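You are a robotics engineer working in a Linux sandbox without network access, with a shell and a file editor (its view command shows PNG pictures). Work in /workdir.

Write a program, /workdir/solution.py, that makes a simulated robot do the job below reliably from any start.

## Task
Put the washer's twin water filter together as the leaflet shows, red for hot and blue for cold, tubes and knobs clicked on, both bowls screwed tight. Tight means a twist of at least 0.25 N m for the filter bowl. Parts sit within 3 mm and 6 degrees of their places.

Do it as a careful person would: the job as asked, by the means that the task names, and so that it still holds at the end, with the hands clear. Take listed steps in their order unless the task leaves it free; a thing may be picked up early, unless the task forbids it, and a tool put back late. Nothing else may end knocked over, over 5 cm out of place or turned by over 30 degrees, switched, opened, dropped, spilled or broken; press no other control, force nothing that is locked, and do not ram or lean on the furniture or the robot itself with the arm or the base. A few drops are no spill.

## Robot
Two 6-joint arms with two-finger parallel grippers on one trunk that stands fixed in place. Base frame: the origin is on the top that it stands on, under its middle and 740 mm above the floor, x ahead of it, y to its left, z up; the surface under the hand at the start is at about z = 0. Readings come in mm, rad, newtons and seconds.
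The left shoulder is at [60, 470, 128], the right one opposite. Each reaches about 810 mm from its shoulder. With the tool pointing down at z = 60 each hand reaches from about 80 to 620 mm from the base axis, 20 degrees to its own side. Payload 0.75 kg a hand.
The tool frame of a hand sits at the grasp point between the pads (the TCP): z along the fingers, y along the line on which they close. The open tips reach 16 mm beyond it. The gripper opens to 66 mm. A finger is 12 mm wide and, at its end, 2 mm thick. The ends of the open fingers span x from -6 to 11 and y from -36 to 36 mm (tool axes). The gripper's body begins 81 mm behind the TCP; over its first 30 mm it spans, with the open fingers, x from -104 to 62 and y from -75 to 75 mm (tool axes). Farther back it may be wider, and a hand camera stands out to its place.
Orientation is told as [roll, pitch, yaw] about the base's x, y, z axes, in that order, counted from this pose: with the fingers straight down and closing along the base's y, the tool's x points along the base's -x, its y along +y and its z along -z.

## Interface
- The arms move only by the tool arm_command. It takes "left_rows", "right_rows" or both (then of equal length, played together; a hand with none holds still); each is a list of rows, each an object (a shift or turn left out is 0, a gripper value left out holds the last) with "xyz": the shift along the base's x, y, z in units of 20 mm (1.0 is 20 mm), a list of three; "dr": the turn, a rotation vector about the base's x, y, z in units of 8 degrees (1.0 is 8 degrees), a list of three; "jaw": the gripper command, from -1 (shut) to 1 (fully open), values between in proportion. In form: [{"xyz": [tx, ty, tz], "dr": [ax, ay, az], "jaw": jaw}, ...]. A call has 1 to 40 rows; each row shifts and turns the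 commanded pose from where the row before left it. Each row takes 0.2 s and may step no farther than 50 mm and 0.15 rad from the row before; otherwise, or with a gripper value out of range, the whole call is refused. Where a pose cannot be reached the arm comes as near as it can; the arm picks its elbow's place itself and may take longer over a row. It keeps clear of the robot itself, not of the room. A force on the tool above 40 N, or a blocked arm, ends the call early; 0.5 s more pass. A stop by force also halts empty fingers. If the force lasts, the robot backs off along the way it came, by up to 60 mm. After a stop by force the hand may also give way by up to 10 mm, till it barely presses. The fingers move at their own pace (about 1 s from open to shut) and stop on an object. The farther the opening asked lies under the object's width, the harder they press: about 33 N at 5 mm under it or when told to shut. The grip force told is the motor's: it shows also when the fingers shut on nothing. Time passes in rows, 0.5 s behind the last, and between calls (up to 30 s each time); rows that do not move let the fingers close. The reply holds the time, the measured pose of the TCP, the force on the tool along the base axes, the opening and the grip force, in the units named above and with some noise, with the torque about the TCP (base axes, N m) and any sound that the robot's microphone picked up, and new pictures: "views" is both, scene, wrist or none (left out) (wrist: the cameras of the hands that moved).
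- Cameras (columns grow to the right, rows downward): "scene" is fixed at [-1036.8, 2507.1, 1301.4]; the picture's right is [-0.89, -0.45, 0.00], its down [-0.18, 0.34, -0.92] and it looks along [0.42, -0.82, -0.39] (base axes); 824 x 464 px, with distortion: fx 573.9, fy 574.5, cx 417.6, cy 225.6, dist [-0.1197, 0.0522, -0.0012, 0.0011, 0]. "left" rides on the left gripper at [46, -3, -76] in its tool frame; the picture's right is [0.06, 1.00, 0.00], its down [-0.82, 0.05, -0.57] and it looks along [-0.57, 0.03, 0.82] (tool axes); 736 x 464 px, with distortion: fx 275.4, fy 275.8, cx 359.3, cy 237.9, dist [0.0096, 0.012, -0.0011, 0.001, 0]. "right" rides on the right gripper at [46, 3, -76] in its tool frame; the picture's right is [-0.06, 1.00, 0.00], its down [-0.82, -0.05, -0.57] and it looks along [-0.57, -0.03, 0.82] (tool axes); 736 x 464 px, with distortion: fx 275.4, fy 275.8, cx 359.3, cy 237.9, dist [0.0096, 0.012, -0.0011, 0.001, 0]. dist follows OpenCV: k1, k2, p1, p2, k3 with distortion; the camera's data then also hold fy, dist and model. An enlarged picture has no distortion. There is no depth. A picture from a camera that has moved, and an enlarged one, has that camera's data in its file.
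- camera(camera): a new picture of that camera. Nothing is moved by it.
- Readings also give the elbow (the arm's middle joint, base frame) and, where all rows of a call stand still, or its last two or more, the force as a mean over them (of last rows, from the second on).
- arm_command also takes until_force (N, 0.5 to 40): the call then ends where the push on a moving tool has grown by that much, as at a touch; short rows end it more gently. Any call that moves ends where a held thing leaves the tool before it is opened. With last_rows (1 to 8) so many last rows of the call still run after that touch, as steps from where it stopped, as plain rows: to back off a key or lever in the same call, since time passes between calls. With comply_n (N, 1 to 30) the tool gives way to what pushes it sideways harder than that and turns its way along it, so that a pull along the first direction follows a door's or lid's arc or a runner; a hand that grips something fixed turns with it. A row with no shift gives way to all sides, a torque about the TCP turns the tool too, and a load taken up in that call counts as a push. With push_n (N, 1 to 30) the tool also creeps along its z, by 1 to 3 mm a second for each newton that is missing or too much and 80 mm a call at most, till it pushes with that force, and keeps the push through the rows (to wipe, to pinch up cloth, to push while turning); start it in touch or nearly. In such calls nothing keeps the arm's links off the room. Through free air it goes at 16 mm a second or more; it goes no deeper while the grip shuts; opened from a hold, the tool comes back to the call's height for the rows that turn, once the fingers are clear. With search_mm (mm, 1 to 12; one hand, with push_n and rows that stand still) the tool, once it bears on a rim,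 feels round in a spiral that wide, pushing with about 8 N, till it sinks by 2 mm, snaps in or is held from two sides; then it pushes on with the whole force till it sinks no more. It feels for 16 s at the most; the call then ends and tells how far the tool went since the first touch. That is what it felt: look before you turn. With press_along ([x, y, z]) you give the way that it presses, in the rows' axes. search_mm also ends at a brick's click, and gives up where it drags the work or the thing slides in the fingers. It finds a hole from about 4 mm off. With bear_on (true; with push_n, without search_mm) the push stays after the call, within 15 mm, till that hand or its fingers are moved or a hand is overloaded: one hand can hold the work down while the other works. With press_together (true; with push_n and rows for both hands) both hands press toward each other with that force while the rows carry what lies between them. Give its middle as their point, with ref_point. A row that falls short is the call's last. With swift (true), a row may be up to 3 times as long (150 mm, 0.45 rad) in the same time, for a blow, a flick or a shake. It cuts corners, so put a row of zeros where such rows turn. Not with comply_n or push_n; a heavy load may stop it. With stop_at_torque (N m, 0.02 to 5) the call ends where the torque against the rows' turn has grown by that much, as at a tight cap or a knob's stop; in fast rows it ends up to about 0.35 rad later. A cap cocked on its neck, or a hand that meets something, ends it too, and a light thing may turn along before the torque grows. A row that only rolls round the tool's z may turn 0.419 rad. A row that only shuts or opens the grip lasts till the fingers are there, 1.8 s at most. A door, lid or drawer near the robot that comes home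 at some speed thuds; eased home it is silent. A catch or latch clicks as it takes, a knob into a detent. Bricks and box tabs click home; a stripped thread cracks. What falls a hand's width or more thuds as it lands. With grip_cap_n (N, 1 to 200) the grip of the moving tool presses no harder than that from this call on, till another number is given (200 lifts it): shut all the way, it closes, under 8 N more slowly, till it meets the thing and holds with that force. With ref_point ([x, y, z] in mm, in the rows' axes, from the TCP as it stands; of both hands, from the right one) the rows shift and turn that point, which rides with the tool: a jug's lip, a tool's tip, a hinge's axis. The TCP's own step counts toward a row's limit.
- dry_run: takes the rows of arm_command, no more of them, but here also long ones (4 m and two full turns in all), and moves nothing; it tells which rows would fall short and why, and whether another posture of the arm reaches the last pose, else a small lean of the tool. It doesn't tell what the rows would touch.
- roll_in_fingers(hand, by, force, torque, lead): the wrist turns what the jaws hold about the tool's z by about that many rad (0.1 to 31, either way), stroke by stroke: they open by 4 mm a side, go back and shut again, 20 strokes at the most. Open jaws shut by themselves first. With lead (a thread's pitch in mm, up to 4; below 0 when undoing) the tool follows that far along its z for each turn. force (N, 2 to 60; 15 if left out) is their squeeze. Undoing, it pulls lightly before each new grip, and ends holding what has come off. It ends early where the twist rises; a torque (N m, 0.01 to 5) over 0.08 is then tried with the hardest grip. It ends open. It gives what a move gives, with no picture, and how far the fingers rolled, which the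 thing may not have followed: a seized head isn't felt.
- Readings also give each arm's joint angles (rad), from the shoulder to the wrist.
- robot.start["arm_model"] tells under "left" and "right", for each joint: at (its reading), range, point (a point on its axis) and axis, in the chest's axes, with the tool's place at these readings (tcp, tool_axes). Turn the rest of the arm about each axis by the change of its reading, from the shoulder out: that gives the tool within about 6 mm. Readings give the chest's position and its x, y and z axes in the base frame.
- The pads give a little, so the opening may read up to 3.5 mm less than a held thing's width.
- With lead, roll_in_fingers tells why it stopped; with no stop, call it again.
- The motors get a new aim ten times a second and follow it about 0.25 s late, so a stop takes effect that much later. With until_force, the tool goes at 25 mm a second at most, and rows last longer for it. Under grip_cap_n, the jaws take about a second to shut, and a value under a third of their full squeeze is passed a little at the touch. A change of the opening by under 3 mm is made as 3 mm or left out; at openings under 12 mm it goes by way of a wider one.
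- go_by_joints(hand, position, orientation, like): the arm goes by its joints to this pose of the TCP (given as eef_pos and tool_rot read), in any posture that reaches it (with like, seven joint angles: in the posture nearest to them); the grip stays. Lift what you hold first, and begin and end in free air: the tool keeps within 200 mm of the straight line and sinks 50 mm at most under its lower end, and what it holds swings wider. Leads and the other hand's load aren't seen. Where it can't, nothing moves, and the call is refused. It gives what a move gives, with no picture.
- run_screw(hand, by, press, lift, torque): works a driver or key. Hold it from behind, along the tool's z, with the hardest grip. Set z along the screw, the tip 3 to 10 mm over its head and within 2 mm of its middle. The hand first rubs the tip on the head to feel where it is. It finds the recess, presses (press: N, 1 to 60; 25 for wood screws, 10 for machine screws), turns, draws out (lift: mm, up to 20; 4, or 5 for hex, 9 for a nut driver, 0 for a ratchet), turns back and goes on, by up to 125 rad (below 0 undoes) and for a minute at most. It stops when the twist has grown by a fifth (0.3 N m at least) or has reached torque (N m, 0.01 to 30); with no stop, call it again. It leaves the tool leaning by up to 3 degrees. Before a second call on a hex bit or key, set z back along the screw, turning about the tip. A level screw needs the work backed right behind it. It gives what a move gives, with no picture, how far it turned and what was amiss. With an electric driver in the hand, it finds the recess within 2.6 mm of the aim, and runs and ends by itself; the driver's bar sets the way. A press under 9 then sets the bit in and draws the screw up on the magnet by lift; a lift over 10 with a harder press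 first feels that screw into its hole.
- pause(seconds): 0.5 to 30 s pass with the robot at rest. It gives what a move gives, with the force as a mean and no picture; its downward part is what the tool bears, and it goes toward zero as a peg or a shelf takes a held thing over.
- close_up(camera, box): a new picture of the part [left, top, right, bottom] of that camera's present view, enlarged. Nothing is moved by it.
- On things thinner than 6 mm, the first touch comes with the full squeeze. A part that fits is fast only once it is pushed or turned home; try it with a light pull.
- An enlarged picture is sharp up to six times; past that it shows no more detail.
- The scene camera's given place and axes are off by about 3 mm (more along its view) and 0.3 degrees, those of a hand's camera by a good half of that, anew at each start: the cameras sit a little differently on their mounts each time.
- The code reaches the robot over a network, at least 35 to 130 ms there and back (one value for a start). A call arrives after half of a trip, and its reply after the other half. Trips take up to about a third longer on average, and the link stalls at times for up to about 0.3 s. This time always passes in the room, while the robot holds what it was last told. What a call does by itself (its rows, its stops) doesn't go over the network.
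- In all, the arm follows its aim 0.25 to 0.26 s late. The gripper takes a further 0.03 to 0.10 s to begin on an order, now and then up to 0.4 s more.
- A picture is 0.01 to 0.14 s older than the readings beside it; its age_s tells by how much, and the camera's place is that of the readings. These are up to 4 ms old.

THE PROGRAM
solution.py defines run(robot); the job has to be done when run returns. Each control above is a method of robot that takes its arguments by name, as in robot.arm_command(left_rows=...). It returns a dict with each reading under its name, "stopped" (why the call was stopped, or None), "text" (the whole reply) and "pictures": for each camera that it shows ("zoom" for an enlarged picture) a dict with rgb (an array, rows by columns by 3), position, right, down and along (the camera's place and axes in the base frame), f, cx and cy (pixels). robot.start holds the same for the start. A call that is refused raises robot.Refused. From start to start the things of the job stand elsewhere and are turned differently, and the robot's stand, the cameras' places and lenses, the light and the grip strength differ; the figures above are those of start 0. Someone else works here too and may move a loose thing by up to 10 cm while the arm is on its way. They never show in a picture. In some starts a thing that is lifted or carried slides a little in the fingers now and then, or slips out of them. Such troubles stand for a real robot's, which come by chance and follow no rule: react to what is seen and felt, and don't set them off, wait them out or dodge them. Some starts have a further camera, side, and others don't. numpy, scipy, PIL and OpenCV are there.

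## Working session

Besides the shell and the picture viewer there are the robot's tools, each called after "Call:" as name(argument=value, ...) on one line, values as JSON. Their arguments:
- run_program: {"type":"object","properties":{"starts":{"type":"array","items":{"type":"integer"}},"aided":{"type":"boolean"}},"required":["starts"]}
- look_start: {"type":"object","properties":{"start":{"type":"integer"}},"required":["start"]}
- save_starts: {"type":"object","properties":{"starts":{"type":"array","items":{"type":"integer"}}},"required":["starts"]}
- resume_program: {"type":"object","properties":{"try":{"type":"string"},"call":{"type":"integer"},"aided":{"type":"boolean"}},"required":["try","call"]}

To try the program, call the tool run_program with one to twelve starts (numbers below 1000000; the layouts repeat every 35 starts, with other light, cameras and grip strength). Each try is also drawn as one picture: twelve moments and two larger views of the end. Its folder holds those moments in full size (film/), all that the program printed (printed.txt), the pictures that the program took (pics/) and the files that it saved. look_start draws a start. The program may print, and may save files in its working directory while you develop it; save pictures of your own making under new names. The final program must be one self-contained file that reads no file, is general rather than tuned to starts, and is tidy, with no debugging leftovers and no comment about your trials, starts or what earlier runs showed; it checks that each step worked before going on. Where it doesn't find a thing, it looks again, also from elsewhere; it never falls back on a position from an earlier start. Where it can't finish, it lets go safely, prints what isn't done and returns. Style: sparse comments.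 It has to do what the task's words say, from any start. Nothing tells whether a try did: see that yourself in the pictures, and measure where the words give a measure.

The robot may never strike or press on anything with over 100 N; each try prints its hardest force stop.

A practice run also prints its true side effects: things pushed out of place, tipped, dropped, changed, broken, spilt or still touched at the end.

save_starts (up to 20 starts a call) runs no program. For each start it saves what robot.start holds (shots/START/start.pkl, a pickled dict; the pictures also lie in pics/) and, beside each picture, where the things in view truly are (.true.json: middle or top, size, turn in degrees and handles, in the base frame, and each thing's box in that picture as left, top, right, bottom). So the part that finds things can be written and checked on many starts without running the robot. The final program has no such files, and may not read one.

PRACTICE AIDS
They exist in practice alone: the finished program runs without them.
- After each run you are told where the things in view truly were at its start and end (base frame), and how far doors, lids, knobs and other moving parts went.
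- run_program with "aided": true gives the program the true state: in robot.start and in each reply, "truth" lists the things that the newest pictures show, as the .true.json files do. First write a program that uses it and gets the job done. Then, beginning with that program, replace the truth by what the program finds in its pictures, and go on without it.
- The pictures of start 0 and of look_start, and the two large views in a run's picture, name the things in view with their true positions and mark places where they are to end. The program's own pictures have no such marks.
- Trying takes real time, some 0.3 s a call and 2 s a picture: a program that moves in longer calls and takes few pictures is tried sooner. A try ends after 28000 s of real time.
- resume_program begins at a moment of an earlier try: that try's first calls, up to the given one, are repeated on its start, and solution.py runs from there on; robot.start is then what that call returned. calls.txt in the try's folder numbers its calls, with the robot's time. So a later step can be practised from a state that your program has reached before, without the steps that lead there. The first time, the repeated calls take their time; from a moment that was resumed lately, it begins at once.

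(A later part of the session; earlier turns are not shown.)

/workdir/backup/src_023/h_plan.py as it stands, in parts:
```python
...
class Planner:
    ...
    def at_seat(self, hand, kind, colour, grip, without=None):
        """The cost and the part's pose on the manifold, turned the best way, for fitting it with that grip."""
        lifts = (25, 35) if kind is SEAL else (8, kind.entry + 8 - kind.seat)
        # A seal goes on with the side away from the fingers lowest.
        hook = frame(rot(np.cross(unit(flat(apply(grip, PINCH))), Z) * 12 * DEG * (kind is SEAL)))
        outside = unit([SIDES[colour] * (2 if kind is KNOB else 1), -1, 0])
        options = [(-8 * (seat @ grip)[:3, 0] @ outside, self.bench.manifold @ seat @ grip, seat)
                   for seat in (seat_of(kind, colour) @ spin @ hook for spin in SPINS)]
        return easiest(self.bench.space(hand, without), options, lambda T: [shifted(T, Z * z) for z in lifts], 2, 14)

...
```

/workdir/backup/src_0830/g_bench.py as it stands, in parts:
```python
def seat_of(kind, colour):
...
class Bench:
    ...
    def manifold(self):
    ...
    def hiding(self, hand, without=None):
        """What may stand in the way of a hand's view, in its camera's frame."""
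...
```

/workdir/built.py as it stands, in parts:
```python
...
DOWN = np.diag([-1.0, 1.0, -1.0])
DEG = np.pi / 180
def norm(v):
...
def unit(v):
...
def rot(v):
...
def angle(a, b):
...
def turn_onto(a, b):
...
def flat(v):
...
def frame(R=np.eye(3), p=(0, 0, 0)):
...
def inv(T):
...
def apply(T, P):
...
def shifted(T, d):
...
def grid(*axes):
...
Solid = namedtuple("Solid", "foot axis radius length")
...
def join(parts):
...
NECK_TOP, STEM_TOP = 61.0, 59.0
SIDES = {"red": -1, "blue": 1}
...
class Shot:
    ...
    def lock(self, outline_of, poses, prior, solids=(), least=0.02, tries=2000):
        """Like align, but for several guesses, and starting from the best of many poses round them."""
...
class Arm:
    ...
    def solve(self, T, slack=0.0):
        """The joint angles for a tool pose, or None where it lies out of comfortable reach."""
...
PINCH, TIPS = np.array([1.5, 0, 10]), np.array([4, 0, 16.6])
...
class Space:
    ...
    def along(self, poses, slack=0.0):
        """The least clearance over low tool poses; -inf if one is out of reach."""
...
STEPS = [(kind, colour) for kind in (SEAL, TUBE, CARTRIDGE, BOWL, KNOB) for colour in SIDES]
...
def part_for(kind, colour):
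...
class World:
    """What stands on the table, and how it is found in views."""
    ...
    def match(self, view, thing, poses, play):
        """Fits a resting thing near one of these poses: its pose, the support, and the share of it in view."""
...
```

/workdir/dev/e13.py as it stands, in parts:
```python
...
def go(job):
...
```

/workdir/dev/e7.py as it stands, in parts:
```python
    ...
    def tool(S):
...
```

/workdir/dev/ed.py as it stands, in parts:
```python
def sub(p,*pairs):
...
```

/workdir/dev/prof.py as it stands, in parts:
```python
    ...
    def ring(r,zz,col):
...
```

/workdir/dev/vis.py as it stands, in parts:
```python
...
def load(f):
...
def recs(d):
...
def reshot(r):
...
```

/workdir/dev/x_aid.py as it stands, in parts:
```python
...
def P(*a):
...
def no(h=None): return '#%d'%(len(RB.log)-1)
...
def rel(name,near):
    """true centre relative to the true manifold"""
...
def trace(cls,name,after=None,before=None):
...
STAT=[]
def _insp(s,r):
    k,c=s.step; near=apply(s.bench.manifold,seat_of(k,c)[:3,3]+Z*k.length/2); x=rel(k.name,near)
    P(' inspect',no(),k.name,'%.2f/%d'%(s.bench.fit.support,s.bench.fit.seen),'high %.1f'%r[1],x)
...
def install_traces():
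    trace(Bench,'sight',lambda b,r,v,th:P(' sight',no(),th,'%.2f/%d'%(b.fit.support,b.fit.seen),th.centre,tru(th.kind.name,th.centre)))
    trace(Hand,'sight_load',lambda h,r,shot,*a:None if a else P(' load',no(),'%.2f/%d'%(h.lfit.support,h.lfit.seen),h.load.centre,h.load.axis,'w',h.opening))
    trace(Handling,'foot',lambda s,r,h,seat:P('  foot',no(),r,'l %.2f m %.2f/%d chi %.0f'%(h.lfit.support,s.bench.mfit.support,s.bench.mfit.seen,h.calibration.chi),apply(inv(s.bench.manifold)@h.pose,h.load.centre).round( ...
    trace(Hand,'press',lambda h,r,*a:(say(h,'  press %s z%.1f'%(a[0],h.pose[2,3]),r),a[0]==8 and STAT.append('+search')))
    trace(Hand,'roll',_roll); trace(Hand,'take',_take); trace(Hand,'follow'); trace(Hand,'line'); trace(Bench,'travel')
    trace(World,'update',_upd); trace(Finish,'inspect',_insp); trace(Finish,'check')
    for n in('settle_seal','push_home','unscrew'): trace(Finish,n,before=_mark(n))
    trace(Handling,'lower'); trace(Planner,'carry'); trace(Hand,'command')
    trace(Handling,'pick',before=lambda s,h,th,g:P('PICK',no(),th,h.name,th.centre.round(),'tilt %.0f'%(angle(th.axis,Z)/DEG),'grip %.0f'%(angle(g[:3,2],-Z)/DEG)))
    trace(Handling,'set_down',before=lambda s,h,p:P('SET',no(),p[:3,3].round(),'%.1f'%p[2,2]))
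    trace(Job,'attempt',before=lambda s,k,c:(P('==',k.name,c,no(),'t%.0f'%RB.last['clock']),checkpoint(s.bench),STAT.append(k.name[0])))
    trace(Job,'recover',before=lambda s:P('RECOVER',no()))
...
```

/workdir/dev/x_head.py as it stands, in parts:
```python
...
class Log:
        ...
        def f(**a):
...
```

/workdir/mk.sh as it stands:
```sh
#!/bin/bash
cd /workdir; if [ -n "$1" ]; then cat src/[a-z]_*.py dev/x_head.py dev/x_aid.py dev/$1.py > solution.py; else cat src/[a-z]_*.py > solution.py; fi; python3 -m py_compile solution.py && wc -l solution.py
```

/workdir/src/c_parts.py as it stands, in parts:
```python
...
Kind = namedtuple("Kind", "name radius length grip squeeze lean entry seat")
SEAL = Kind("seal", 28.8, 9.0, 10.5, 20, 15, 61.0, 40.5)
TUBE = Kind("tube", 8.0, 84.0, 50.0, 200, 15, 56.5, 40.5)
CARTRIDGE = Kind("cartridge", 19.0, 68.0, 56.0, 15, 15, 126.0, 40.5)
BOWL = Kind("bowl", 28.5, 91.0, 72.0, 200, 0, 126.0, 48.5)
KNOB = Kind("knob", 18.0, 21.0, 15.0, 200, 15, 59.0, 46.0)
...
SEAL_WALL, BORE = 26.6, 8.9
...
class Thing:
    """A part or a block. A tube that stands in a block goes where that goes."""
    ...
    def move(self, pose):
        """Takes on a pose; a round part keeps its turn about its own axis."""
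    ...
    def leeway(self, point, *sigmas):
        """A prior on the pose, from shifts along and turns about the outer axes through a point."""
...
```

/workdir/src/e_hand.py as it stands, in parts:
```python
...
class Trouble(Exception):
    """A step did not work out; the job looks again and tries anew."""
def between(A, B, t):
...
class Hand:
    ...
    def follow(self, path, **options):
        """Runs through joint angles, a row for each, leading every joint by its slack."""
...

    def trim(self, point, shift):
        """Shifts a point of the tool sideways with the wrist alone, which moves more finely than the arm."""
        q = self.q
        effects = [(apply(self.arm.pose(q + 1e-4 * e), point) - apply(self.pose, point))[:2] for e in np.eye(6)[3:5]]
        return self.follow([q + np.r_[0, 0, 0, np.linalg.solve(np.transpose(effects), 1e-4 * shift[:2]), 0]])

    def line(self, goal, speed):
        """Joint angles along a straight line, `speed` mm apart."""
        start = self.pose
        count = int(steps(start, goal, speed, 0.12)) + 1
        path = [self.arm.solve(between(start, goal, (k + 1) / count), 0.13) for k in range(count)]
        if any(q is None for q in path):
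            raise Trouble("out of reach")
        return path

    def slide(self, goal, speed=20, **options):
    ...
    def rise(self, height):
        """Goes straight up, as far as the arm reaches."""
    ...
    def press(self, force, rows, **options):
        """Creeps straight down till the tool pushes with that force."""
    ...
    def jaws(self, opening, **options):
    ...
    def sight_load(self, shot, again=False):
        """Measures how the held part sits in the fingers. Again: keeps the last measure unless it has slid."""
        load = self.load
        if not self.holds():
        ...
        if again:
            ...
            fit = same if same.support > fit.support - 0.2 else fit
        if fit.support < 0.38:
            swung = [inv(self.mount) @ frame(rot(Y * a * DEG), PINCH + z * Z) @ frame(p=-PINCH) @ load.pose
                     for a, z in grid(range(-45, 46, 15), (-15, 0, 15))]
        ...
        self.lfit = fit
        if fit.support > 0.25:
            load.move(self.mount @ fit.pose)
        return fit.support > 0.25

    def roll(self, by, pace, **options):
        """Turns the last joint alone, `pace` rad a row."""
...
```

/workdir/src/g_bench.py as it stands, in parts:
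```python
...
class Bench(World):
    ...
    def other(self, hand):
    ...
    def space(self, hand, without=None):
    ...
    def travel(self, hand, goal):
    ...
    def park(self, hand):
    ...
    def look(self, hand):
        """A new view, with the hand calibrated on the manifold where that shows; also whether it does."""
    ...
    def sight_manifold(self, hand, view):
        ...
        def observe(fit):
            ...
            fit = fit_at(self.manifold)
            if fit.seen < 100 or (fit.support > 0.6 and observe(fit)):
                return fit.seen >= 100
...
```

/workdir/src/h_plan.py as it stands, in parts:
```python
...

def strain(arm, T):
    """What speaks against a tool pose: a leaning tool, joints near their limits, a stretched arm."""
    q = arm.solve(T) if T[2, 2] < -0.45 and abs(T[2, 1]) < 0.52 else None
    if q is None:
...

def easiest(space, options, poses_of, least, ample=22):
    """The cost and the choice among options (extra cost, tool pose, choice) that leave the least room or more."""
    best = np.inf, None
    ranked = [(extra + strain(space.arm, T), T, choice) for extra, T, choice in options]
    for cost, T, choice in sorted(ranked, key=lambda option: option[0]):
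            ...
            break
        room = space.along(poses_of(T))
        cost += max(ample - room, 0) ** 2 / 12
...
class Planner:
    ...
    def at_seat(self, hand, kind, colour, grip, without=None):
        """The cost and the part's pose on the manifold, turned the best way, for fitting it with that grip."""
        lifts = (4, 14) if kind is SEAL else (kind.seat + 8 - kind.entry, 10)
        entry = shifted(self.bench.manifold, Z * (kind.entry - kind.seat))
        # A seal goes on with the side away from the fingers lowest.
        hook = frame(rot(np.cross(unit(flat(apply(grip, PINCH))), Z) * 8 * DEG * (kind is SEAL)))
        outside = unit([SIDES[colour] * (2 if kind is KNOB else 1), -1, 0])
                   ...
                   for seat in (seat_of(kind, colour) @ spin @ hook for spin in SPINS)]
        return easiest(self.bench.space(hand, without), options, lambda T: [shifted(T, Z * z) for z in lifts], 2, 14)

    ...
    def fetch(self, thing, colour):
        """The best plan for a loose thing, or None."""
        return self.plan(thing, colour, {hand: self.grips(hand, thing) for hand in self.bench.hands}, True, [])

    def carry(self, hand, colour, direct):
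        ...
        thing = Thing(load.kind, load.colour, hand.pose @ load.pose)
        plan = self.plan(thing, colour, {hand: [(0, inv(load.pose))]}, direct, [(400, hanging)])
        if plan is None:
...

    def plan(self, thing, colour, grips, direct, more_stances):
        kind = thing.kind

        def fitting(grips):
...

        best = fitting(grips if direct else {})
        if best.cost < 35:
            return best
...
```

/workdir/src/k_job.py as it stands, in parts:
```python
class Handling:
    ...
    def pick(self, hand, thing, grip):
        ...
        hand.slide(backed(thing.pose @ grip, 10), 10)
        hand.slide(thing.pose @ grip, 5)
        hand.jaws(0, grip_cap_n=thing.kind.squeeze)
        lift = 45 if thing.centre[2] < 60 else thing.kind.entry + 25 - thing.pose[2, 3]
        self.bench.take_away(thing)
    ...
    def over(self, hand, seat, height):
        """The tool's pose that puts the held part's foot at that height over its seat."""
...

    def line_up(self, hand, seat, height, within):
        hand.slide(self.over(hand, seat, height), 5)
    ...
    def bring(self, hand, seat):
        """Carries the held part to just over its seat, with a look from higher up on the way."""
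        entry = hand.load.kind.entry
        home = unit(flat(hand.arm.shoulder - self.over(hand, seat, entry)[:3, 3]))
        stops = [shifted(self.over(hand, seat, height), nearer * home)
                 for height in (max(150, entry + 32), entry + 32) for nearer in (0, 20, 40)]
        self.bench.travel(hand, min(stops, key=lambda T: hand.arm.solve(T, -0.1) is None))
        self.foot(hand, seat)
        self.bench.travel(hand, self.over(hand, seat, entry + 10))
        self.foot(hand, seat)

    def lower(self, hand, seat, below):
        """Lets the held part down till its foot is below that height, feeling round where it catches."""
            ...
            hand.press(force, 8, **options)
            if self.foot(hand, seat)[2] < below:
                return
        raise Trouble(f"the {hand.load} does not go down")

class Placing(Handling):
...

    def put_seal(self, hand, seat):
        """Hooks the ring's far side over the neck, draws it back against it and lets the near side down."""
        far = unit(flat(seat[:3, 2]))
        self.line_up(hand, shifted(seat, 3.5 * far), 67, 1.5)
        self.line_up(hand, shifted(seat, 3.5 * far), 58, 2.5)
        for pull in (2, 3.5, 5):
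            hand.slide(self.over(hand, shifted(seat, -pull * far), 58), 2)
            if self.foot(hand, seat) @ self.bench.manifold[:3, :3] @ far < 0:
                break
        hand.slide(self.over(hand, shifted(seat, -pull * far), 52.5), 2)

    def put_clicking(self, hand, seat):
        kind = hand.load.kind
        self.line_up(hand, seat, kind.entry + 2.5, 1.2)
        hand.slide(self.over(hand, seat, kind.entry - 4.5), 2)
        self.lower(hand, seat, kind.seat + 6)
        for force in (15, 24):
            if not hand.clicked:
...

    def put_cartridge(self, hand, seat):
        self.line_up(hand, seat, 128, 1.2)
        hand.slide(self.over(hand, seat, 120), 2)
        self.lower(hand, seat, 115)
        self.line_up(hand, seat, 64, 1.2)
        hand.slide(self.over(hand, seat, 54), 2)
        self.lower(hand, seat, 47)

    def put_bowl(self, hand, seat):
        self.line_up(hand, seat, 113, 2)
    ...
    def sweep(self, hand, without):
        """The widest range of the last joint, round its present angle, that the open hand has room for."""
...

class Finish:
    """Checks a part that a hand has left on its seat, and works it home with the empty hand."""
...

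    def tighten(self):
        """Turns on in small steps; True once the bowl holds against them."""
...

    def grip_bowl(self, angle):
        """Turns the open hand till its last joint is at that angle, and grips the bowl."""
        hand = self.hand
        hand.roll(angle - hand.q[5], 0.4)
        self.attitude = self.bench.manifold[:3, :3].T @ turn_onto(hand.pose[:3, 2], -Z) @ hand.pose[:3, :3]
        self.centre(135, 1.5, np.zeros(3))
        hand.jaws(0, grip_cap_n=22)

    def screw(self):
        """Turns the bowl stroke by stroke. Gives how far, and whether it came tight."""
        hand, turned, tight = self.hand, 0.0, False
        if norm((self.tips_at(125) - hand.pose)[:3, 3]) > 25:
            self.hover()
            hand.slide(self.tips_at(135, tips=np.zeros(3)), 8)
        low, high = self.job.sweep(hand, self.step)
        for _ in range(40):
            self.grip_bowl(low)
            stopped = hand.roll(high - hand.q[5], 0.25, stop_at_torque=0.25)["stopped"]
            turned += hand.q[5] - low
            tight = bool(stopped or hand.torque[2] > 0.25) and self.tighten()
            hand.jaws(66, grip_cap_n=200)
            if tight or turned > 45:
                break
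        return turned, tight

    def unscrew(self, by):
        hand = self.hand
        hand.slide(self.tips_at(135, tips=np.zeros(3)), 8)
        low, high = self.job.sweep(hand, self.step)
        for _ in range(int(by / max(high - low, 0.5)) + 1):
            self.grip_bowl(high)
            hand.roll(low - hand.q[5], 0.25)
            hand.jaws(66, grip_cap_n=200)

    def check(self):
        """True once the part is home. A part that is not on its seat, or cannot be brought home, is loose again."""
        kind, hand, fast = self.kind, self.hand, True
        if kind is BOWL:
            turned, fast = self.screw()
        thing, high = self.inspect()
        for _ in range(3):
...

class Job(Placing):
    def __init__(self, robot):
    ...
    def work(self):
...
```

View /tmp/m.png

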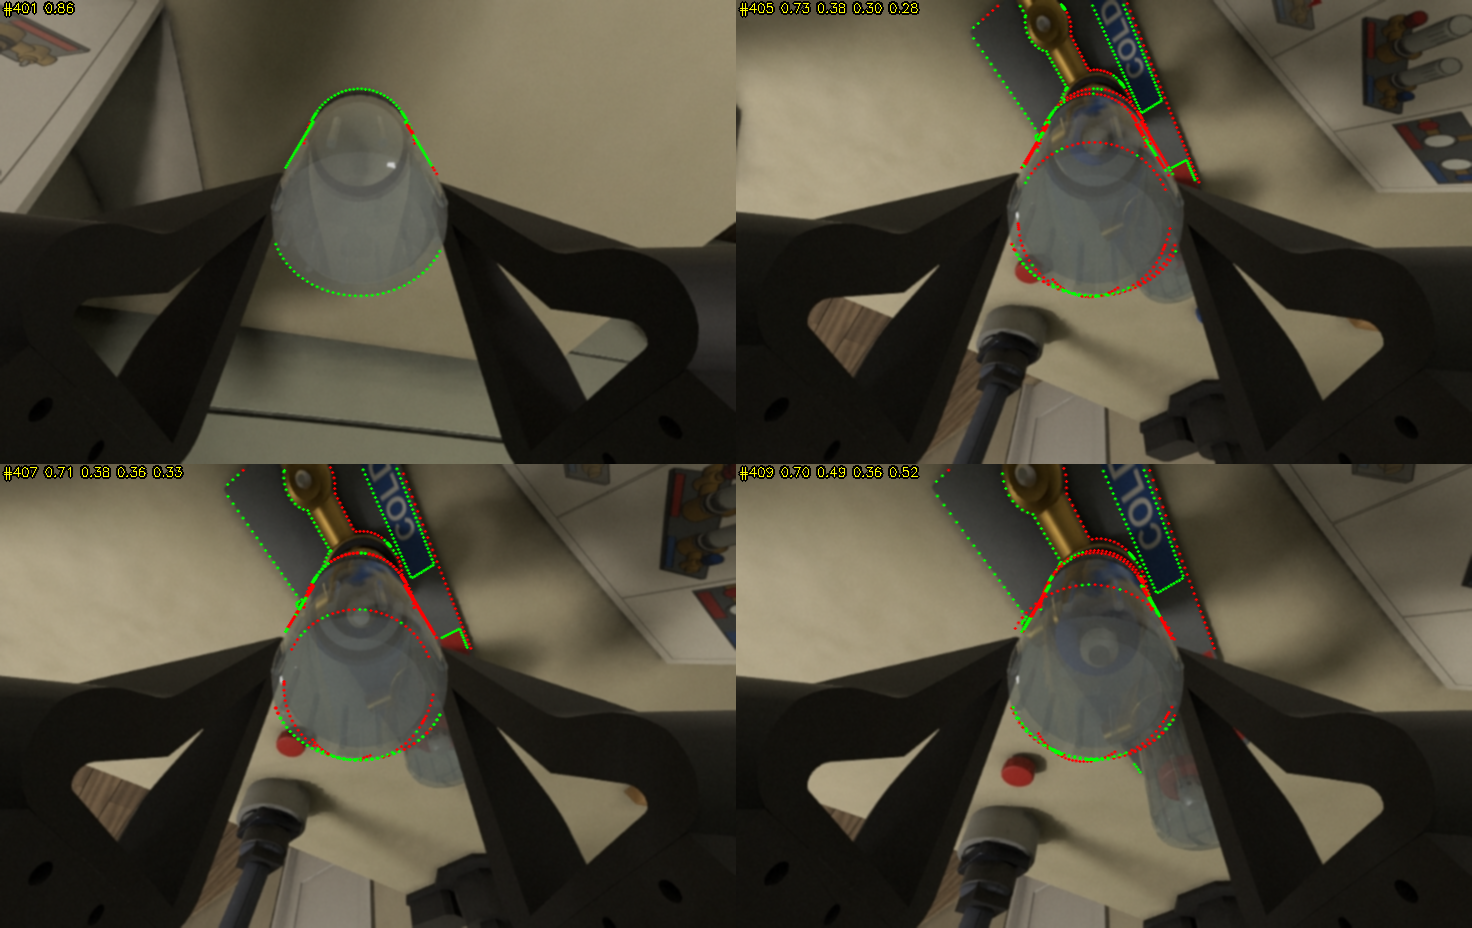

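```bash
cd /workdir && sed -n '186,275p' runs/024_start100/trace.txt | grep -v "update\|  roll" | cut -c1-130; grep "^==\|^PICK\|^SET\|^ load" runs/024_start76/trace.txt | sed -n '22,80p' | cut -c1-100
```

```text
 sight #437 bowl 0.83/174 [ 305.5  -345.64   29.03] T[ 302 -346   28]/90
 sight #439 bowl 0.76/173 [ 304.92 -346.23   27.77] T[ 302 -346   28]/90
 load #444 0.74/152 [-1.51 -0.02  6.37] [-0.87  0.01 -0.48] w 55.9
SET #444 [  80. -120.    0.] 1.0
 load #446 0.71/150 [-1.51  0.18  6.43] [-0.86  0.   -0.5 ] w 55.9
  press 3 z49.0 #448 t789 F [1.9, -2.8, 8.4] Tz 0.08 w 55.9 32.7 
 sight #452 bowl 0.69/173 [  79.93 -120.93   46.69] T[  78 -123   46]/0
== bowl blue #453 t794
PICK #453 bowl right [  80. -121.   47.] tilt 1 grip 0
 sight #455 bowl 0.69/186 [  78.18 -124.18   46.03] T[  78 -123   46]/0
 sight #457 bowl 0.70/184 [  78.15 -123.77   45.88] T[  78 -123   46]/0
 load #462 0.74/154 [-2.26  0.26 35.86] [ 0.02  0.   -1.  ] w 55.1
  foot #464 [ -4.4  -18.64 151.27] l 0.48 m 0.92/401 chi 5 [ 64.   16.  196.7] R[ 63.7  16.5 197. ]/2
  foot #466 [ -0.44  -0.45 133.64] l 0.37 m 0.95/419 chi 1 [ 58.6   0.3 179.1] R[ 58.3   0.9 179. ]/1
  foot #468 [ 12.96 -27.15 127.9 ] l 0.51 m 0.96/412 chi 2 [ 55.9   7.2 167.4] R[ 58.4   1.9 158. ]/1
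!! foot #470 the manifold is not where it was
RECOVER #470
== bowl blue #481 t845
 load #482 0.56/68 [-14.38  -0.15  33.58] [ 0.43  0.01 -0.9 ] w 55.1
SET #482 [  60. -120.    0.] 1.0
 load #484 0.59/161 [-13.29  -2.87  38.41] [ 0.27  0.1  -0.96] w 55.1
  press 3 z91.6 #486 t855 F [0.0, 3.6, -0.4] Tz 0.03 w 55.1 32.8 
 sight #490 bowl 0.24/92 [  59.57 -119.77   51.  ] T[  46 -120   46]/0
!! set_down #491 the bowl has not stayed where it was put
RECOVER #491
== bowl blue #504 t878
PICK #504 bowl right [  44. -123.   51.] tilt 0 grip 0
 sight #506 bowl 0.78/184 [  46.06 -121.64   45.19] T[  46 -120   46]/0
 sight #508 bowl 0.76/186 [  45.82 -121.36   45.52] T[  46 -120   46]/0
 load #513 0.85/154 [-0.73  0.12 36.52] [ 0.   -0.01 -1.  ] w 55.9
  foot #515 [ -5.37 -18.95 151.09] l 0.50 m 0.73/210 chi 7 [ 64.   16.4 196.5] R[ 63.7  16.5 197. ]/2
  foot #517 [  1.76  -2.58 123.46] l 0.49 m 0.67/181 chi 20 [ 56.4   1.8 169. ] R[ 56.5   3.1 172. ]/1
  foot #519 [ -0.14  -0.35 115.89] l 0.50 m 0.69/174 chi 16 [ 58.2   0.6 161.4] R[ 58.4   1.9 166. ]/1
  foot #521 [ -0.53   0.94 113.2 ] l 0.52 m 0.72/173 chi 11 [ 58.4  -0.6 158.7] R[ 58.3   0.9 164. ]/2
  foot #523 [ 0.61 -1.49 70.24] l 0.50 m 0.73/163 chi 5 [ 57.8   1.7 115.7] R[ 57.4   2.  119. ]/1
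  foot #525 [-1.42 -1.62 68.24] l 0.50 m 0.72/166 chi 4 [ 59.4   1.6 113.7] R[ 59.4   1.8 117. ]/1
  foot #527 [ 1.94  1.62 67.68] l 0.51 m 0.71/154 chi 3 [ 56.3  -1.1 113.2] R[ 56.1  -0.9 117. ]/2
  foot #529 [-2.   -0.77 67.51] l 0.52 m 0.74/168 chi 3 [ 59.7   0.6 113. ] R[ 59.3   0.8 117. ]/1
  foot #531 [ 1.65  1.25 67.39] l 0.51 m 0.72/155 chi 2 [ 56.5  -0.8 112.9] R[ 56.2   0.1 117. ]/2
  foot #533 [-0.75 -0.03 67.38] l 0.51 m 0.71/162 chi 3 [ 58.6   0.1 112.9] R[ 58.3   0.9 117. ]/1
  press 4 z138.0 #534 t924 F [-0.7, -3.9, -1.8] Tz 0.01 w 55.9 32.9 
!! line #573 out of reach
RECOVER #573
== bowl blue #586 t1008
 inspect #609 bowl 0.75/184 high -0.1 R[58.3  0.9 94. ]/0
== knob red #611 t1042
PICK #611 red knob left [434. 289.  11.] tilt 0 grip 0
 sight #614 red knob 0.87/66 [435.3  298.82  11.71] T[435 296  11]/0
 sight #616 red knob 0.92/66 [435.43 299.12  12.65] T[435 296  11]/0
 load #621 0.90/41 [ 0.51  0.01 13.22] [ 0.04  0.   -1.  ] w 35.1
  foot #623 [  3.78  -1.77 145.74] l 0.93 m 0.72/221 chi 8 [-132.     2.3  156.2] R[-130.4    1.4  156. ]/1
  foot #625 [-4.21  3.26 62.05] l 0.90 m 0.69/155 chi 10 [-124.3   -3.5   72.6] R[-122.8   -4.3   71. ]/2
  foot #627 [ 1.51 -1.45 67.11] l 0.90 m 0.61/144 chi 5 [-129.3    1.5   77.6] R[-128.4    1.2   77. ]/3
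  foot #629 [-1.18 -1.35 62.72] l 0.90 m 0.65/152 chi 4 [-126.7    1.2   73.2] R[-125.4    0.9   73. ]/3
  foot #631 [-0.58  0.47 62.05] l 0.90 m 0.63/146 chi 1 [-127.5   -0.5   72.5] R[-126.6   -1.    73. ]/3
  press 4 z70.8 #633 t1080 F [-2.1, 2.5, 7.9] Tz -0.01 w 35.1 32.3 
!! foot #634 the manifold is not where it was
RECOVER #634
== knob red #645 t1100
 load #646 0.85/41 [ 0.43  0.01 13.3 ] [ 0.05 -0.   -1.  ] w 35.1
  foot #648 [  1.16   1.63 148.8 ] l 0.88 m 0.72/244 chi 2 [-129.6   -1.   159.3] R[-128.6   -1.8  159. ]/3
  foot #650 [-4.63  2.49 65.79] l 0.89 m 0.70/148 chi 9 [-123.8   -2.9   76.3] R[-122.8   -3.3   75. ]/2
  foot #652 [ 1.01 -1.3  63.79] l 0.88 m 0.61/146 chi 2 [-128.8    1.3   74.3] R[-128.4    1.2   74. ]/3
!! foot #654 the manifold is not where it was
RECOVER #654
== knob red #665 t1136
 load #666 0.86/42 [ 0.39  0.07 13.41] [ 0.06 -0.   -1.  ] w 35.1
  foot #668 [  1.02   2.44 148.12] l 0.86 m 0.75/255 chi 8 [-129.6   -1.8  158.6] R[-127.7   -2.9  159. ]/3
 load #286 0.93/100 [-5.77  0.15 29.58] [ 0.3  -0.   -0.96] w 36.1
== bowl red #311 t552
PICK #311 bowl right [ 280. -299.   27.] tilt 90 grip 45
 load #321 0.83/113 [13.43  0.09 20.83] [-0.7  -0.   -0.71] w 55.7
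SET #321 [ 400. -260.    0.] 1.0
 load #323 0.57/114 [11.81  0.01 18.74] [-0.7  -0.   -0.71] w 55.7
== bowl red #330 t588
PICK #330 bowl right [ 398. -260.   45.] tilt 2 grip 0
 load #339 0.72/155 [-0.83 -0.01 36.63] [ 0. -0. -1.] w 54.7
== bowl red #393 t689
== bowl blue #411 t710
PICK #411 bowl left [443. -95.  28.] tilt 90 grip 45
 load #421 0.66/75 [-0.84  0.23  9.54] [ 0.71 -0.01 -0.71] w 55.7
SET #421 [140.  80.   0.] 1.0
 load #423 0.89/74 [-0.84 -0.06  9.21] [ 0.71  0.   -0.7 ] w 55.7
== bowl blue #430 t751
PICK #430 bowl left [141.  82.  47.] tilt 1 grip 0
 load #439 0.75/156 [-0.55  0.24 35.56] [ 0.01 -0.   -1.  ] w 55.7
SET #439 [140.  80.   0.] 1.0
 load #441 0.73/156 [-0.57  0.29 35.54] [ 0.01 -0.   -1.  ] w 55.7
== bowl blue #448 t779
PICK #448 bowl left [143.  81.  45.] tilt 1 grip 0
 load #457 0.74/154 [-0.55 -0.05 36.26] [ 0.    0.01 -1.  ] w 55.7
SET #457 [140.  80.   0.] 1.0
 load #459 0.74/156 [-0.55 -0.07 36.35] [ 0.    0.01 -1.  ] w 55.7
== bowl blue #466 t802
PICK #466 bowl left [140.  80.  45.] tilt 1 grip 0
 load #475 0.81/156 [-0.13  0.08 35.65] [ 0.01  0.   -1.  ] w 55.2
SET #475 [140.  80.   0.] 1.0
 load #477 0.82/156 [-0.12  0.09 35.61] [ 0.01  0.   -1.  ] w 55.2
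== bowl blue #484 t824
PICK #484 bowl left [142.  81.  45.] tilt 1 grip 0
 load #493 0.80/156 [ 0.16  0.31 36.46] [ 0.  0. -1.] w 55.7
SET #493 [140.  80.   0.] 1.0
 load #495 0.76/156 [ 0.11  0.32 36.55] [ 0.  0. -1.] w 55.7
== bowl blue #502 t846
PICK #502 bowl left [142.  80.  45.] tilt 1 grip 0
 load #511 0.77/157 [-1.44  0.07 35.37] [ 0.01  0.01 -1.  ] w 55.4
== knob red #588 t969
PICK #588 red knob left [480. 243.  11.] tilt 0 grip 0
 load #597 0.90/40 [ 0.84  0.02 12.8 ] [ 0.03  0.   -1.  ] w 34.5
SET #597 [140.   0.   0.] 1.0
 load #599 0.95/40 [ 0.78  0.03 12.92] [ 0.04  0.   -1.  ] w 34.5
== knob red #606 t1001
PICK #606 red knob right [139.   1.  11.] tilt 1 grip 0
 load #618 0.92/40 [ 0.16  0.02 13.78] [ 0.03  0.   -1.  ] w 34.5
== knob blue #635 t1046
PICK #635 blue knob right [ 307. -530.   10.] tilt 0 grip 0
 load #644 0.93/40 [ 0.75 -0.03 13.92] [ 0.02  0.   -1.  ] w 34.5
SET #644 [140.   0.   0.] 1.0
 load #646 0.76/40 [ 0.21 -0.   14.  ] [ 0.02  0.   -1.  ] w 34.5
== knob blue #653 t1080
PICK #653 blue knob left [143.  -2.  10.] tilt 1 grip 0
 load #663 0.88/41 [ 2.39 -0.17 13.69] [ 0.03 -0.   -1.  ] w 34.5
```

```bash
cd /workdir && cp -r src backup/src_024 && cat dev/ed.py && python3 - <<'E'
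import sys; sys.path.insert(0,'dev')
from ed import sub
s=open('src/e_hand.py').read()
a=s.index('    def trim('); b=s.index('    def line(')
s=s[:a]+'''    def ease(self, goal, point, within, tries=8):
        """Closes in on a pose with a point of the tool. Elbow and wrist do the last part, as they move more finely."""
        for _ in range(tries):
            q, here = self.q, apply(self.pose, point)
            miss = apply(goal, point) - here
            if norm(miss * [1, 1, 0.7]) < within:
                break
            if norm(miss) > 7:
                self.slide(goal, 5)
            else:
                effects = np.transpose([apply(self.arm.pose(q + 1e-4 * e), point) - here for e in np.eye(6)[2:5]])
                self.follow([q + np.r_[0, 0, np.linalg.lstsq(effects, 1e-4 * miss, 0.05)[0], 0]])

'''+s[b:]
open('src/e_hand.py','w').write(s)
sub('src/e_hand.py',("        if fit.support < 0.38:\n","        elif fit.support < 0.38:\n"),
 ("""        if fit.support > 0.25:
            load.move(self.mount @ fit.pose)
        return fit.support > 0.25
""","""        seen = fit.support > (0.18 if again else 0.3)
        if seen:
            load.move(self.mount @ fit.pose)
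        return seen
"""),("between(start, goal, (k + 1) / count), 0.13)","between(start, goal, (k + 1) / count), 0.2)"))
sub('src/c_parts.py',('Kind("seal", 28.8, 9.0, 10.5, 20, 15, 61.0, 40.5)','Kind("seal", 28.8, 9.0, 11.5, 20, 15, 66.0, 40.5)'))
sub('src/g_bench.py',("(fit.support > 0.6 and observe(fit))","(fit.support > 0.48 and observe(fit))"))
sub('src/h_plan.py',
("def strain(arm, T):","def strain(arm, T, slack):"),("q = arm.solve(T) if","q = arm.solve(T, slack) if"),
("least, ample=22):","least, ample=22, slack=0.0):"),("strain(space.arm, T), T","strain(space.arm, T, slack), T"),("space.along(poses_of(T))","space.along(poses_of(T), slack)"),
("""        lifts = (4, 14) if kind is SEAL else (kind.seat + 8 - kind.entry, 10)
        entry = shifted(self.bench.manifold, Z * (kind.entry - kind.seat))
""","""        # A bowl has room to pass over the tube off centre, nearer to the arm.
        low, high = 62 if kind is SEAL else kind.seat + 8, kind.entry + (-12 if kind is BOWL else 10)
        entry = shifted(self.bench.manifold, Z * (high - kind.seat))
"""),("* 8 * DEG * (kind is SEAL)","* 12 * DEG * (kind is SEAL)"),
("        return easiest(self.bench.space(hand, without), options, lambda T: [shifted(T, Z * z) for z in lifts], 2, 14)",
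"""        space, slack = self.bench.space(hand, without), 0.1 if hand.load else 0
        return easiest(space, options, lambda T: [T, shifted(T, Z * (low - high))], 2, 14, slack)"""),
("for hand in self.bench.hands}, True, [])","for hand in self.bench.hands}, 35, [])"),
("{hand: [(0, inv(load.pose))]}, direct, [(400, hanging)])","{hand: [(0, inv(load.pose))]}, 120 * direct, [(400, hanging)])"),
("def plan(self, thing, colour, grips, direct, more_stances):\n",'def plan(self, thing, colour, grips, fair, more_stances):\n        """Fits the thing at once if that costs less than `fair`, and not at all if that is 0; else weighs up."""\n'),
("fitting(grips if direct else {})\n        if best.cost < 35:","fitting(grips if fair else {})\n        if best.cost < fair:"))
s=open('src/k_job.py').read()
def cut(a,b,new):
    global s
    i=s.index(a); j=s.index(b,i); s=s[:i]+new+s[j:]
cut('    def line_up(','    def lower(','''    def steer(self, hand, seat, height, within, tries=8):
        hand.ease(self.over(hand, seat, height), hand.load.pose[:3, 3], within, tries)

    def line_up(self, hand, seat, height, within):
        for _ in range(4):
            self.steer(hand, seat, height, 0.7 * within)
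            if norm((self.foot(hand, seat) - height * Z) * [1, 1, 0.5]) < within:
                break

    def bring(self, hand, seat):
        """Carries the held part to just over its seat, with a look from higher up on the way."""
        kind = hand.load.kind
        home = unit(flat(hand.arm.shoulder - self.over(hand, seat, kind.entry)[:3, 3]))
        for heights, most in (((150, 0), 40), ((0,), 10 * (kind is BOWL))):
            stops = [shifted(self.over(hand, seat, max(height, kind.entry + 10 + 22 * (most == 40))), nearer * home)
                     for height in heights for nearer in (0, most / 2, most)]
            self.bench.travel(hand, next((T for T in stops if hand.arm.solve(T, -0.1) is not None), stops[-1]))
            self.foot(hand, seat)

''')
cut('    def put_seal(','    def put_clicking(','''    def put_seal(self, hand, seat):
        """Hooks the ring's far side over the neck, draws it back against it and lets the near side down."""
        far = unit(flat(seat[:3, 2]))
        for pull in (2, 3.5, 1):
            self.line_up(hand, shifted(seat, 3.5 * far), 70, 1.4)
            self.steer(hand, shifted(seat, 3.5 * far), 62, 1, 5)
            self.bench.look(hand)
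            self.steer(hand, shifted(seat, -pull * far), 62, 0.8, 5)
            self.steer(hand, shifted(seat, -pull * far), 58, 0.8, 2)
            self.steer(hand, shifted(seat, -pull * far), 53.5, 1, 3)
            self.bench.look(hand)
            if (hand.pose @ hand.load.pose)[2, 3] < 55.3:
                return
            hand.rise(18)
        raise Trouble("the seal does not go down")

''')
cut('    def put_cartridge(','    def put_bowl(','''    def put_cartridge(self, hand, seat):
        self.line_up(hand, seat, 128, 1.2)
        hand.slide(self.over(hand, seat, 120), 2)
        if self.lower(hand, seat, 115) > 66:
            self.line_up(hand, seat, 65, 1.2)
        hand.slide(self.over(hand, seat, min(54, (hand.pose @ hand.load.pose)[2, 3])), 2)
        self.lower(hand, seat, 58)

''')
s=s.replace('''            if self.foot(hand, seat)[2] < below:
                return
''','''            if (height := self.foot(hand, seat)[2]) < below:
                return height
''').replace('''        hand.slide(thing.pose @ grip, 5)
''','''        hand.slide(thing.pose @ grip, 5)
        hand.ease(thing.pose @ grip, PINCH, 0.9 if thing.kind is SEAL else 1.8, 4)
''')
cut('class Finish:','    def tighten(','''def ring_rests():
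    """How a ring may sit on a neck, from its seat: home, on the rim, or askew with any side down."""
    askew = [frame(rot(Z * a)) @ frame(rot(Y * tilt * DEG), (shift, 0, z)) for a in np.arange(12) * 30 * DEG
             for shift, z, tilt in ((2, 14, 27), (0.5, 13, 20), (0, 11, 12), (0, 7, 12), (2, 17, 9))]
    return [frame(p=z * Z) for z in (0, 0, 0, 4, 8, 12, 16, 20.5)] + askew


class Finish:
    """Checks a part that a hand has left on its seat, and works it home with the empty hand."""

    def __init__(self, job, hand, attitude, step):
        self.job, self.bench, self.hand, self.attitude, self.step = job, job.bench, hand, attitude, step
        self.kind, self.axis = step[0], flat(seat_of(*step)[:3, 3])
        self.top = max(self.kind.seat + self.kind.length, NECK_TOP + 12)

    def tips_at(self, height, aside=(0, 0, 0)):
        """The tool's pose with the fingertips at that height over the seat."""
        tips = TIPS * [self.kind is not BOWL, 1, 1]
        return self.bench.manifold @ frame(self.attitude, self.axis + aside + height * Z) @ frame(p=-tips)

    def keep_roll(self):
        R = self.hand.pose[:3, :3]
        self.attitude = self.bench.manifold[:3, :3].T @ turn_onto(R[:, 2], -Z) @ R

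    def hover(self):
        """Brings the open hand over the part."""
        hand, goal = self.hand, self.tips_at(self.top + 30)
        if norm((goal - hand.pose)[:2, 3]) > 45:
            self.bench.park(self.bench.other(hand))
            self.bench.travel(hand, goal)
            self.bench.look(hand)
        hand.rise(goal[2, 3] - hand.pose[2, 3])
        hand.jaws(66)
        hand.slide(self.tips_at(self.top + 30), 12)

    def centre(self, height, within, aside=(0, 0, 0)):
        for _ in range(4):
            self.hand.ease(self.tips_at(height, aside), TIPS, 0.7 * within)
            self.bench.look(self.hand)
            if norm((apply(self.tips_at(height, aside), TIPS) - apply(self.hand.pose, TIPS)) * [1, 1, 0.5]) < within:
                break

    def inspect(self):
        """The part as seen on its seat, and how far it stands over its place; None where it is not there."""
        bench, kind = self.bench, self.kind
        self.hover()
        if kind is TUBE:
            self.hand.slide(self.tips_at(92), 12)
        view, _ = bench.look(self.hand)
        seat = bench.manifold @ seat_of(*self.step)
        thing, tilt = Thing(*part_for(*self.step), seat), 3 if kind is SEAL else 2
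        rests = ring_rests() if kind is SEAL else [frame(p=z * Z) for z in ((0,) if kind is TUBE else (0, 5, 10, 15))]
        fit = view.shot.lock(thing.outline, [inv(view.camera) @ seat @ rest for rest in rests],
                             thing.leeway(thing.centre, 1.5, 1.5, 2, tilt, tilt, 1), bench.hiding(view, self.step),
                             tries=20000 if kind is SEAL else 6000)
        thing.move(view.camera @ fit.pose)
        bench.fit = fit
        return (thing, thing.centre[2] - kind.seat - kind.length / 2) if fit.support > 0.35 else (None, np.inf)

    def push_home(self, opening, force):
        self.hand.jaws(opening)
        self.centre(self.top + 6, 1.1)
        for height in (69, 64, 59) if self.kind is SEAL else ():
            self.hand.ease(self.tips_at(height), TIPS, 0.9, 3)
        self.hand.press(force, 12)

    def settle_seal(self, ring):
        """Pushes a ring down by its high side. One that rides on the rim is taken up again; True then."""
        hand, pose = self.hand, inv(self.bench.manifold) @ ring.pose
        side = -flat(pose[:3, 2]) if pose[2, 2] < 0.997 else self.attitude[:, 1]
        turn = np.arctan(np.cross(self.attitude[:, 1], side)[2] / (self.attitude[:, 1] @ side + 1e-9))
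        turn += np.pi * np.sign(hand.q[5] - turn) * (abs(hand.q[5] - turn) > 2.6)
        hand.roll(-turn, 0.4)
        self.keep_roll()
        foot = pose[:3, 3] + SEAL_WALL * unit(side - (side @ pose[:3, 2]) * pose[:3, 2])
        if foot[2] < NECK_TOP - 1.5:
            self.push_home(50, 3)
            return False
        tips = foot + 5 * pose[:3, 2] - self.axis
        hand.jaws(22)
        self.centre(tips[2] + 10, 1.5, flat(tips))
        hand.ease(self.tips_at(tips[2], flat(tips)), TIPS, 0.9, 5)
        hand.jaws(0, grip_cap_n=SEAL.squeeze)
        ring.pose = frame(DOWN, TIPS + [0, -SEAL_WALL * np.sign(self.attitude[:, 1] @ side), 5])
        hand.load = ring if hand.opening > 1.5 else None
        if hand.load:
            self.bench.fitted.remove(self.step)
            hand.rise(70)
        return bool(hand.load)

''')
cut('    def grip_bowl(','class Job(','''    def grip_bowl(self, angle):
        """Turns the open hand till its last joint is at that angle, and grips the bowl."""
        self.hand.roll(angle - self.hand.q[5], 0.4)
        self.keep_roll()
        self.centre(118, 1.6)
        self.hand.jaws(0, grip_cap_n=22)

    def screw(self):
        """Turns the bowl stroke by stroke. Gives how far, and whether it came tight."""
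        hand, turned, tight = self.hand, 0.0, False
        if norm((self.tips_at(110) - hand.pose)[:3, 3]) > 25:
            self.hover()
            hand.slide(self.tips_at(118), 8)
        low, high = self.job.sweep(hand, self.step)
        for _ in range(40):
            self.grip_bowl(low)
            stopped = hand.roll(high - hand.q[5], 0.25, stop_at_torque=0.25)["stopped"]
            turned += hand.q[5] - low
            tight = bool(stopped or hand.torque[2] > 0.25) and self.tighten()
            hand.jaws(66, grip_cap_n=200)
            self.keep_roll()
            if tight or turned > 45:
                break
        return turned, tight

    def unscrew(self, by):
        hand = self.hand
        hand.slide(self.tips_at(118), 8)
        low, high = self.job.sweep(hand, self.step)
        for _ in range(int(by / max(high - low, 0.5)) + 1):
            self.grip_bowl(high)
            hand.roll(low - hand.q[5], 0.25)
            hand.jaws(66, grip_cap_n=200)
            self.keep_roll()

    def check(self):
        """True once the part is home. A part that is not on its seat, or cannot be brought home, is loose again."""
        kind, hand, fast = self.kind, self.hand, True
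        if kind is BOWL:
            turned, fast = self.screw()
        for tries_left in (3, 2, 1, 0):
            thing, high = self.inspect()
            if hand.clicked if kind in (TUBE, KNOB) else fast and high < 3:
                self.hover()
                return True
            if not thing or kind is BOWL or not tries_left:
                break
            if kind is not SEAL:
                self.push_home(*((26, 8) if kind is CARTRIDGE else (0, 30)))
            elif self.settle_seal(thing):
                return False
        if kind is BOWL and thing and fast:
            self.unscrew(turned + 6)
            thing, _ = self.inspect()
        if not (thing and kind is SEAL):
            self.bench.fitted.remove(self.step)
            self.bench.loose += [thing] if thing else []
        raise Trouble(f"the {kind.name} is not home")


''')
open('src/k_job.py','w').write(s)
sub('dev/x_aid.py',("    trace(Handling,'lower');","    trace(Handling,'steer',lambda s,r,h,seat,*a:h.load.kind is SEAL and P('  steer',no(),a[0],((h.pose@h.load.pose)[:3,3]-flat(apply(s.bench.manifold,seat[:3,3]))).round(1),'F',h.force))\n    trace(Handling,'let_go',lambda s,r,h:r.kind is SEAL and (P('  letgo',no(),LASTLOOK[0]),s.bench.look(h),P('  after',LASTLOOK[0])))\n    trace(Bench,'look',lambda b,r,h:LASTLOOK.__setitem__(0,rel('seal',h.pose[:3,3])))\n    trace(Handling,'lower');"),("STAT=[]","STAT=[]; LASTLOOK=['']"),
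("def _insp(s,r):","def _insp(s,r):\n    if r[1]>3: STAT.append('high%.0f'%min(r[1],99))"))
open('dev/seals.py','w').write("del STEPS[2:]\nWorld.missing=lambda w,held,f=World.missing:(STEPS.extend(ALL[2:]),f(w,held),STEPS.__delitem__(slice(2,None)))[1]\nALL=[(kind, colour) for kind in (SEAL, TUBE, CARTRIDGE, BOWL, KNOB) for colour in SIDES]\ndef go(job): job.work()\n")
E
./mk.sh seals; cat dev/t19.py; cat dev/fake.py | head -40
```

```text
def sub(p,*pairs):
    p='/workdir/'+p; s=open(p).read()
    for a,b in pairs:
        assert a in s,(p,a)
        s=s.replace(a,b)
    open(p,'w').write(s)
1991 solution.py
from vis import *
import re
for run in ('023_start36','023_start37','023_start39','023_start40'):
    R={r['call']:r for r in recs(run)}
    for l in open(f'/workdir/runs/{run}/trace.txt'):
        m=re.match(r' inspect #(\d+) (\w+) .*R(.*)',l)
        if not m: continue
        r=R[int(m[1])]; k=KINDS[m[2]]; f=r['fits'][-1]; s=reshot(r); th=Thing(k,f['what'][1],f['start']); sol=[Solid(*x) for x in f['solids']]
        th.pose=inv(f['start'])@f['start']
        tight=s.align(th.outline,f['start'],spread(.5,.5,.2,.3,.3,1),(3,2,2),sol)
        loose=s.lock(th.outline,[f['start']@frame(p=Z*z) for z in (0,5,10,15)],th.leeway(th.centre,*((1.5,1.5,3,8,8,1) if k is SEAL else (1.5,1.5,3,2,2,1))),sol,tries=6000)
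        print(run[-2:],m[1],k.name,m[3],'tight %.2f/%d'%(tight.support,tight.seen),offset(inv(f['start'])@tight.pose)[:3],'loose %.2f/%d'%(loose.support,loose.seen),apply(inv(f['start'])@loose.pose,th.centre)-th.centre,'%.0f'%(angle((inv(f['start'])@loose.pose)[:3,2],Z)/DEG))
from vis import *
import vis,time
class R0:
    def __init__(s,n): s.start=pickle.load(open(f'/workdir/shots/{n}/start.pkl','rb'))
def bench(n):
    b=Bench(R0(n)); tr=truths([],n); t=[t for t in tr if 'manifold' in t['name']][0]
    b.loose=[x for x in map(true_thing,tr) if x]; b.calibration.place_manifold(frame(rot(Z*t['yaw']*DEG),flat(t['centre']))); b.found_manifold=True
    for t in tr:
        if t['name']=='leaflet': b.leaflet=[Box(frame(rot(Z*t['yaw']*DEG),flat(t['centre']))@frame(p=(0,-96.5,0))@LEAFLET_FACE@frame(p=(0,145,153)),np.array([216,150,158]))]
    return b
if __name__=='__main__':
  for n in map(int,sys.argv[1:]):
    b=bench(n); P=Planner(b); t0=time.time(); o=[]
    for k,c in STEPS:
            s=k.name[0]+':'
            for it in range(4):
                ts=[t for t in b.loose if t.kind is k and t.colour in(None,c)]
                if not ts: s+='?'; break
                seat=(b.manifold@seat_of(k,c))[:3,3]; oth=(b.manifold@seat_of(k,'blue'))[:3,3]
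                th=min(ts,key=lambda t:norm(t.centre-seat)-norm(t.centre-oth)); p=P.fetch(th,c)
                if p is None: s+='NONE'; break
                q=p.final and p.hand.arm.solve(shifted(b.manifold,Z*(k.entry+10-k.seat))@p.place@p.grip); s+='' if q is False or q[2]>.9 else '[%.2f]'%q[2]; s+='%s%d%s(%d)'%(p.hand.name[0].upper(),round(angle(p.grip[:3,2],-Z)/DEG),'' if p.final else '>' if p.place[2,2]>.9 else '_',p.cost)
                if p.final: b.loose.remove(th); break
                th.pose=p.place
            b.fitted.append((k,c)); o.append(s)
    print(n,' '.join(o),'%.0fs'%(time.time()-t0),flush=True)
```

```bash
cd /workdir && python3 - <<'E'
import sys; sys.path.insert(0,'dev')
from ed import sub
s=open('src/k_job.py').read()
i=s.index("        kind = hand.load.kind\n        home ="); j=s.index("    def lower(")
s=s[:i]+'''        entry = hand.load.kind.entry
        home = unit(flat(hand.arm.shoulder - self.over(hand, seat, entry)[:3, 3]))
        for stops in (grid((0, 20, 40), (max(150, entry + 32), entry + 32)), grid((0, 5, 10), [entry + 10])):
            poses = [shifted(self.over(hand, seat, height), nearer * home) for nearer, height in stops]
            self.bench.travel(hand, next((T for T in poses if hand.arm.solve(T, -0.05) is not None), poses[-1]))
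            self.foot(hand, seat)

'''+s[j:]
open('src/k_job.py','w').write(s)
sub('src/k_job.py',("def push_home(self, opening, force):\n        self.hand.jaws(opening)\n        self.centre(self.top + 6, 1.1)",
"def push_home(self, thing):\n        opening, force = {SEAL: (50, 3), CARTRIDGE: (26, 8)}.get(self.kind, (0, 30))\n        self.hand.jaws(opening)\n        self.centre(max(thing.pose[2, 3] + self.kind.length + 6, 75), 1.1)"),
("self.push_home(50, 3)","self.push_home(ring)"),("self.push_home(*((26, 8) if kind is CARTRIDGE else (0, 30)))","self.push_home(thing)"))
E
./mk.sh seals; cd dev; cat > t21.py <<'E'
from vis import *
import re,time
for d in sorted(sum((glob.glob('/workdir/runs/'+a) for a in sys.argv[1:]),[])):
    R={r['call']:r for r in recs(d)}; o=[]
    for l in open(d+'/trace.txt'):
        m=re.match(r' inspect #(\d+) seal .*R\[(.*)\]/(\d+)',l)
        if not m: continue
        r=R[int(m[1])]; f=r['fits'][-1]; s=reshot(r); sol=[Solid(*x) for x in f['solids']]; th=Thing(SEAL,None,frame())
        fit=s.lock(th.outline,[f['start']@x for x in ring_rests()],th.leeway(th.centre,1.5,1.5,2,3,3,1),sol,tries=20000)
        T=inv(f['start'])@fit.pose; tz=float(m[2].split()[2])
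        o.append('#%s %.0f/%s>%.0f/%.0f(%.2f)%s'%(m[1],tz,m[3],40.5+apply(T,4.5*Z)[2],angle(T[:3,2],Z)/DEG,fit.support,'***' if abs(40.5+apply(T,4.5*Z)[2]-tz)>3 else ''))
    print(d[-11:],' '.join(o))
E
time python3 t21.py '024*'
```

```text
1991 solution.py
24_start100 #75 45/0>45/1(0.58) #106 45/0>45/3(0.88)
024_start76 #67 45/0>45/2(0.75) #100 45/0>45/0(0.80)
024_start83 #70 58/25>59/24(0.64) #87 55/15>56/14(0.73) #102 53/13>54/14(0.88) #119 52/13>53/14(0.87) #176 45/0>54/12(0.59)*** #195 45/0>56/29(0.63)*** #212 45/0>55/28(0.71)*** #227 45/0>53/12(0.65)***
024_start90 #66 59/29>58/27(0.70) #85 58/23>58/15(0.62) #104 58/21>58/22(0.71) #121 58/20>59/14(0.65) #203 58/19>56/13(0.54) #225 55/17>50/2(0.54)*** #240 45/0>54/7(0.86)*** #255 45/0>53/3(0.79)***
024_start92 #87 58/24>59/15(0.63) #102 58/21>59/25(0.68) #117 56/13>57/28(0.62) #132 56/13>56/12(0.66) #198 56/13>45/1(0.37)***
024_start93 #119 59/8>41/2(0.84)***
024_start98 #68 45/0>46/1(0.72) #111 58/29>58/28(0.03) #133 58/29>61/29(0.12) #155 59/30>59/27(0.12) #177 59/27>59/18(0.10)
024_start99 #79 45/0>46/5(0.69) #108 61/3>58/9(0.62) #125 45/0>46/6(0.78)
real	0m18.203s
user	0m17.954s
sys	0m0.139s
```

```bash
cd /workdir/dev; python3 crop.py 220 2 3 0 024_start93:119 024_start98:111 024_start98:155 024_start92:198 024_start99:108 024_start90:85; grep -B8 "inspect #119" ../runs/024_start93/trace.txt | cut -c1-140
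```

```text
  foot #99 [-0.31  0.42 65.89] l 0.82 m 0.77/187 chi 3 [-59.4  -4.3  70.3] R[-58.8  -4.9  69. ]/6
  foot #101 [-0.97 -0.4  62.86] l 0.79 m 0.76/177 chi 2 [-58.6  -4.9  67.3] R[-57.8  -5.   65. ]/2
  foot #103 [-0.46 -0.49 62.83] l 0.80 m 0.79/176 chi 1 [-58.5  -4.4  67.3] R[-57.7  -4.   65. ]/3
  foot #105 [ 0.05 -0.49 63.91] l 0.81 m 0.77/185 chi 2 [-58.3  -3.8  68.4] R[-57.7  -4.   66. ]/0
  foot #107 [ 2.64 -0.29 57.17] l 0.71 m 0.78/196 chi 0 [-58.5  -1.6  61.6] R[-57.5  -2.   60. ]/10
  foot #109 [ 2.44 -0.43 57.32] l 0.71 m 0.78/195 chi 4 [-58.4  -1.8  61.8] R[-57.5  -2.   60. ]/10
  foot #111 [-0.92  0.37 56.94] l 0.64 m 0.79/187 chi 0 [-58.6  -1.4  61.4] R[-58.5  -1.9  60. ]/9
  foot #113 [ 0.14  1.04 56.47] l 0.67 m 0.75/189 chi 1 [-59.2  -0.3  60.9] R[-58.4  -0.9  60. ]/8
 inspect #119 seal 0.84/90 high -4.2 R[-58.3   0.1  59. ]/8
```

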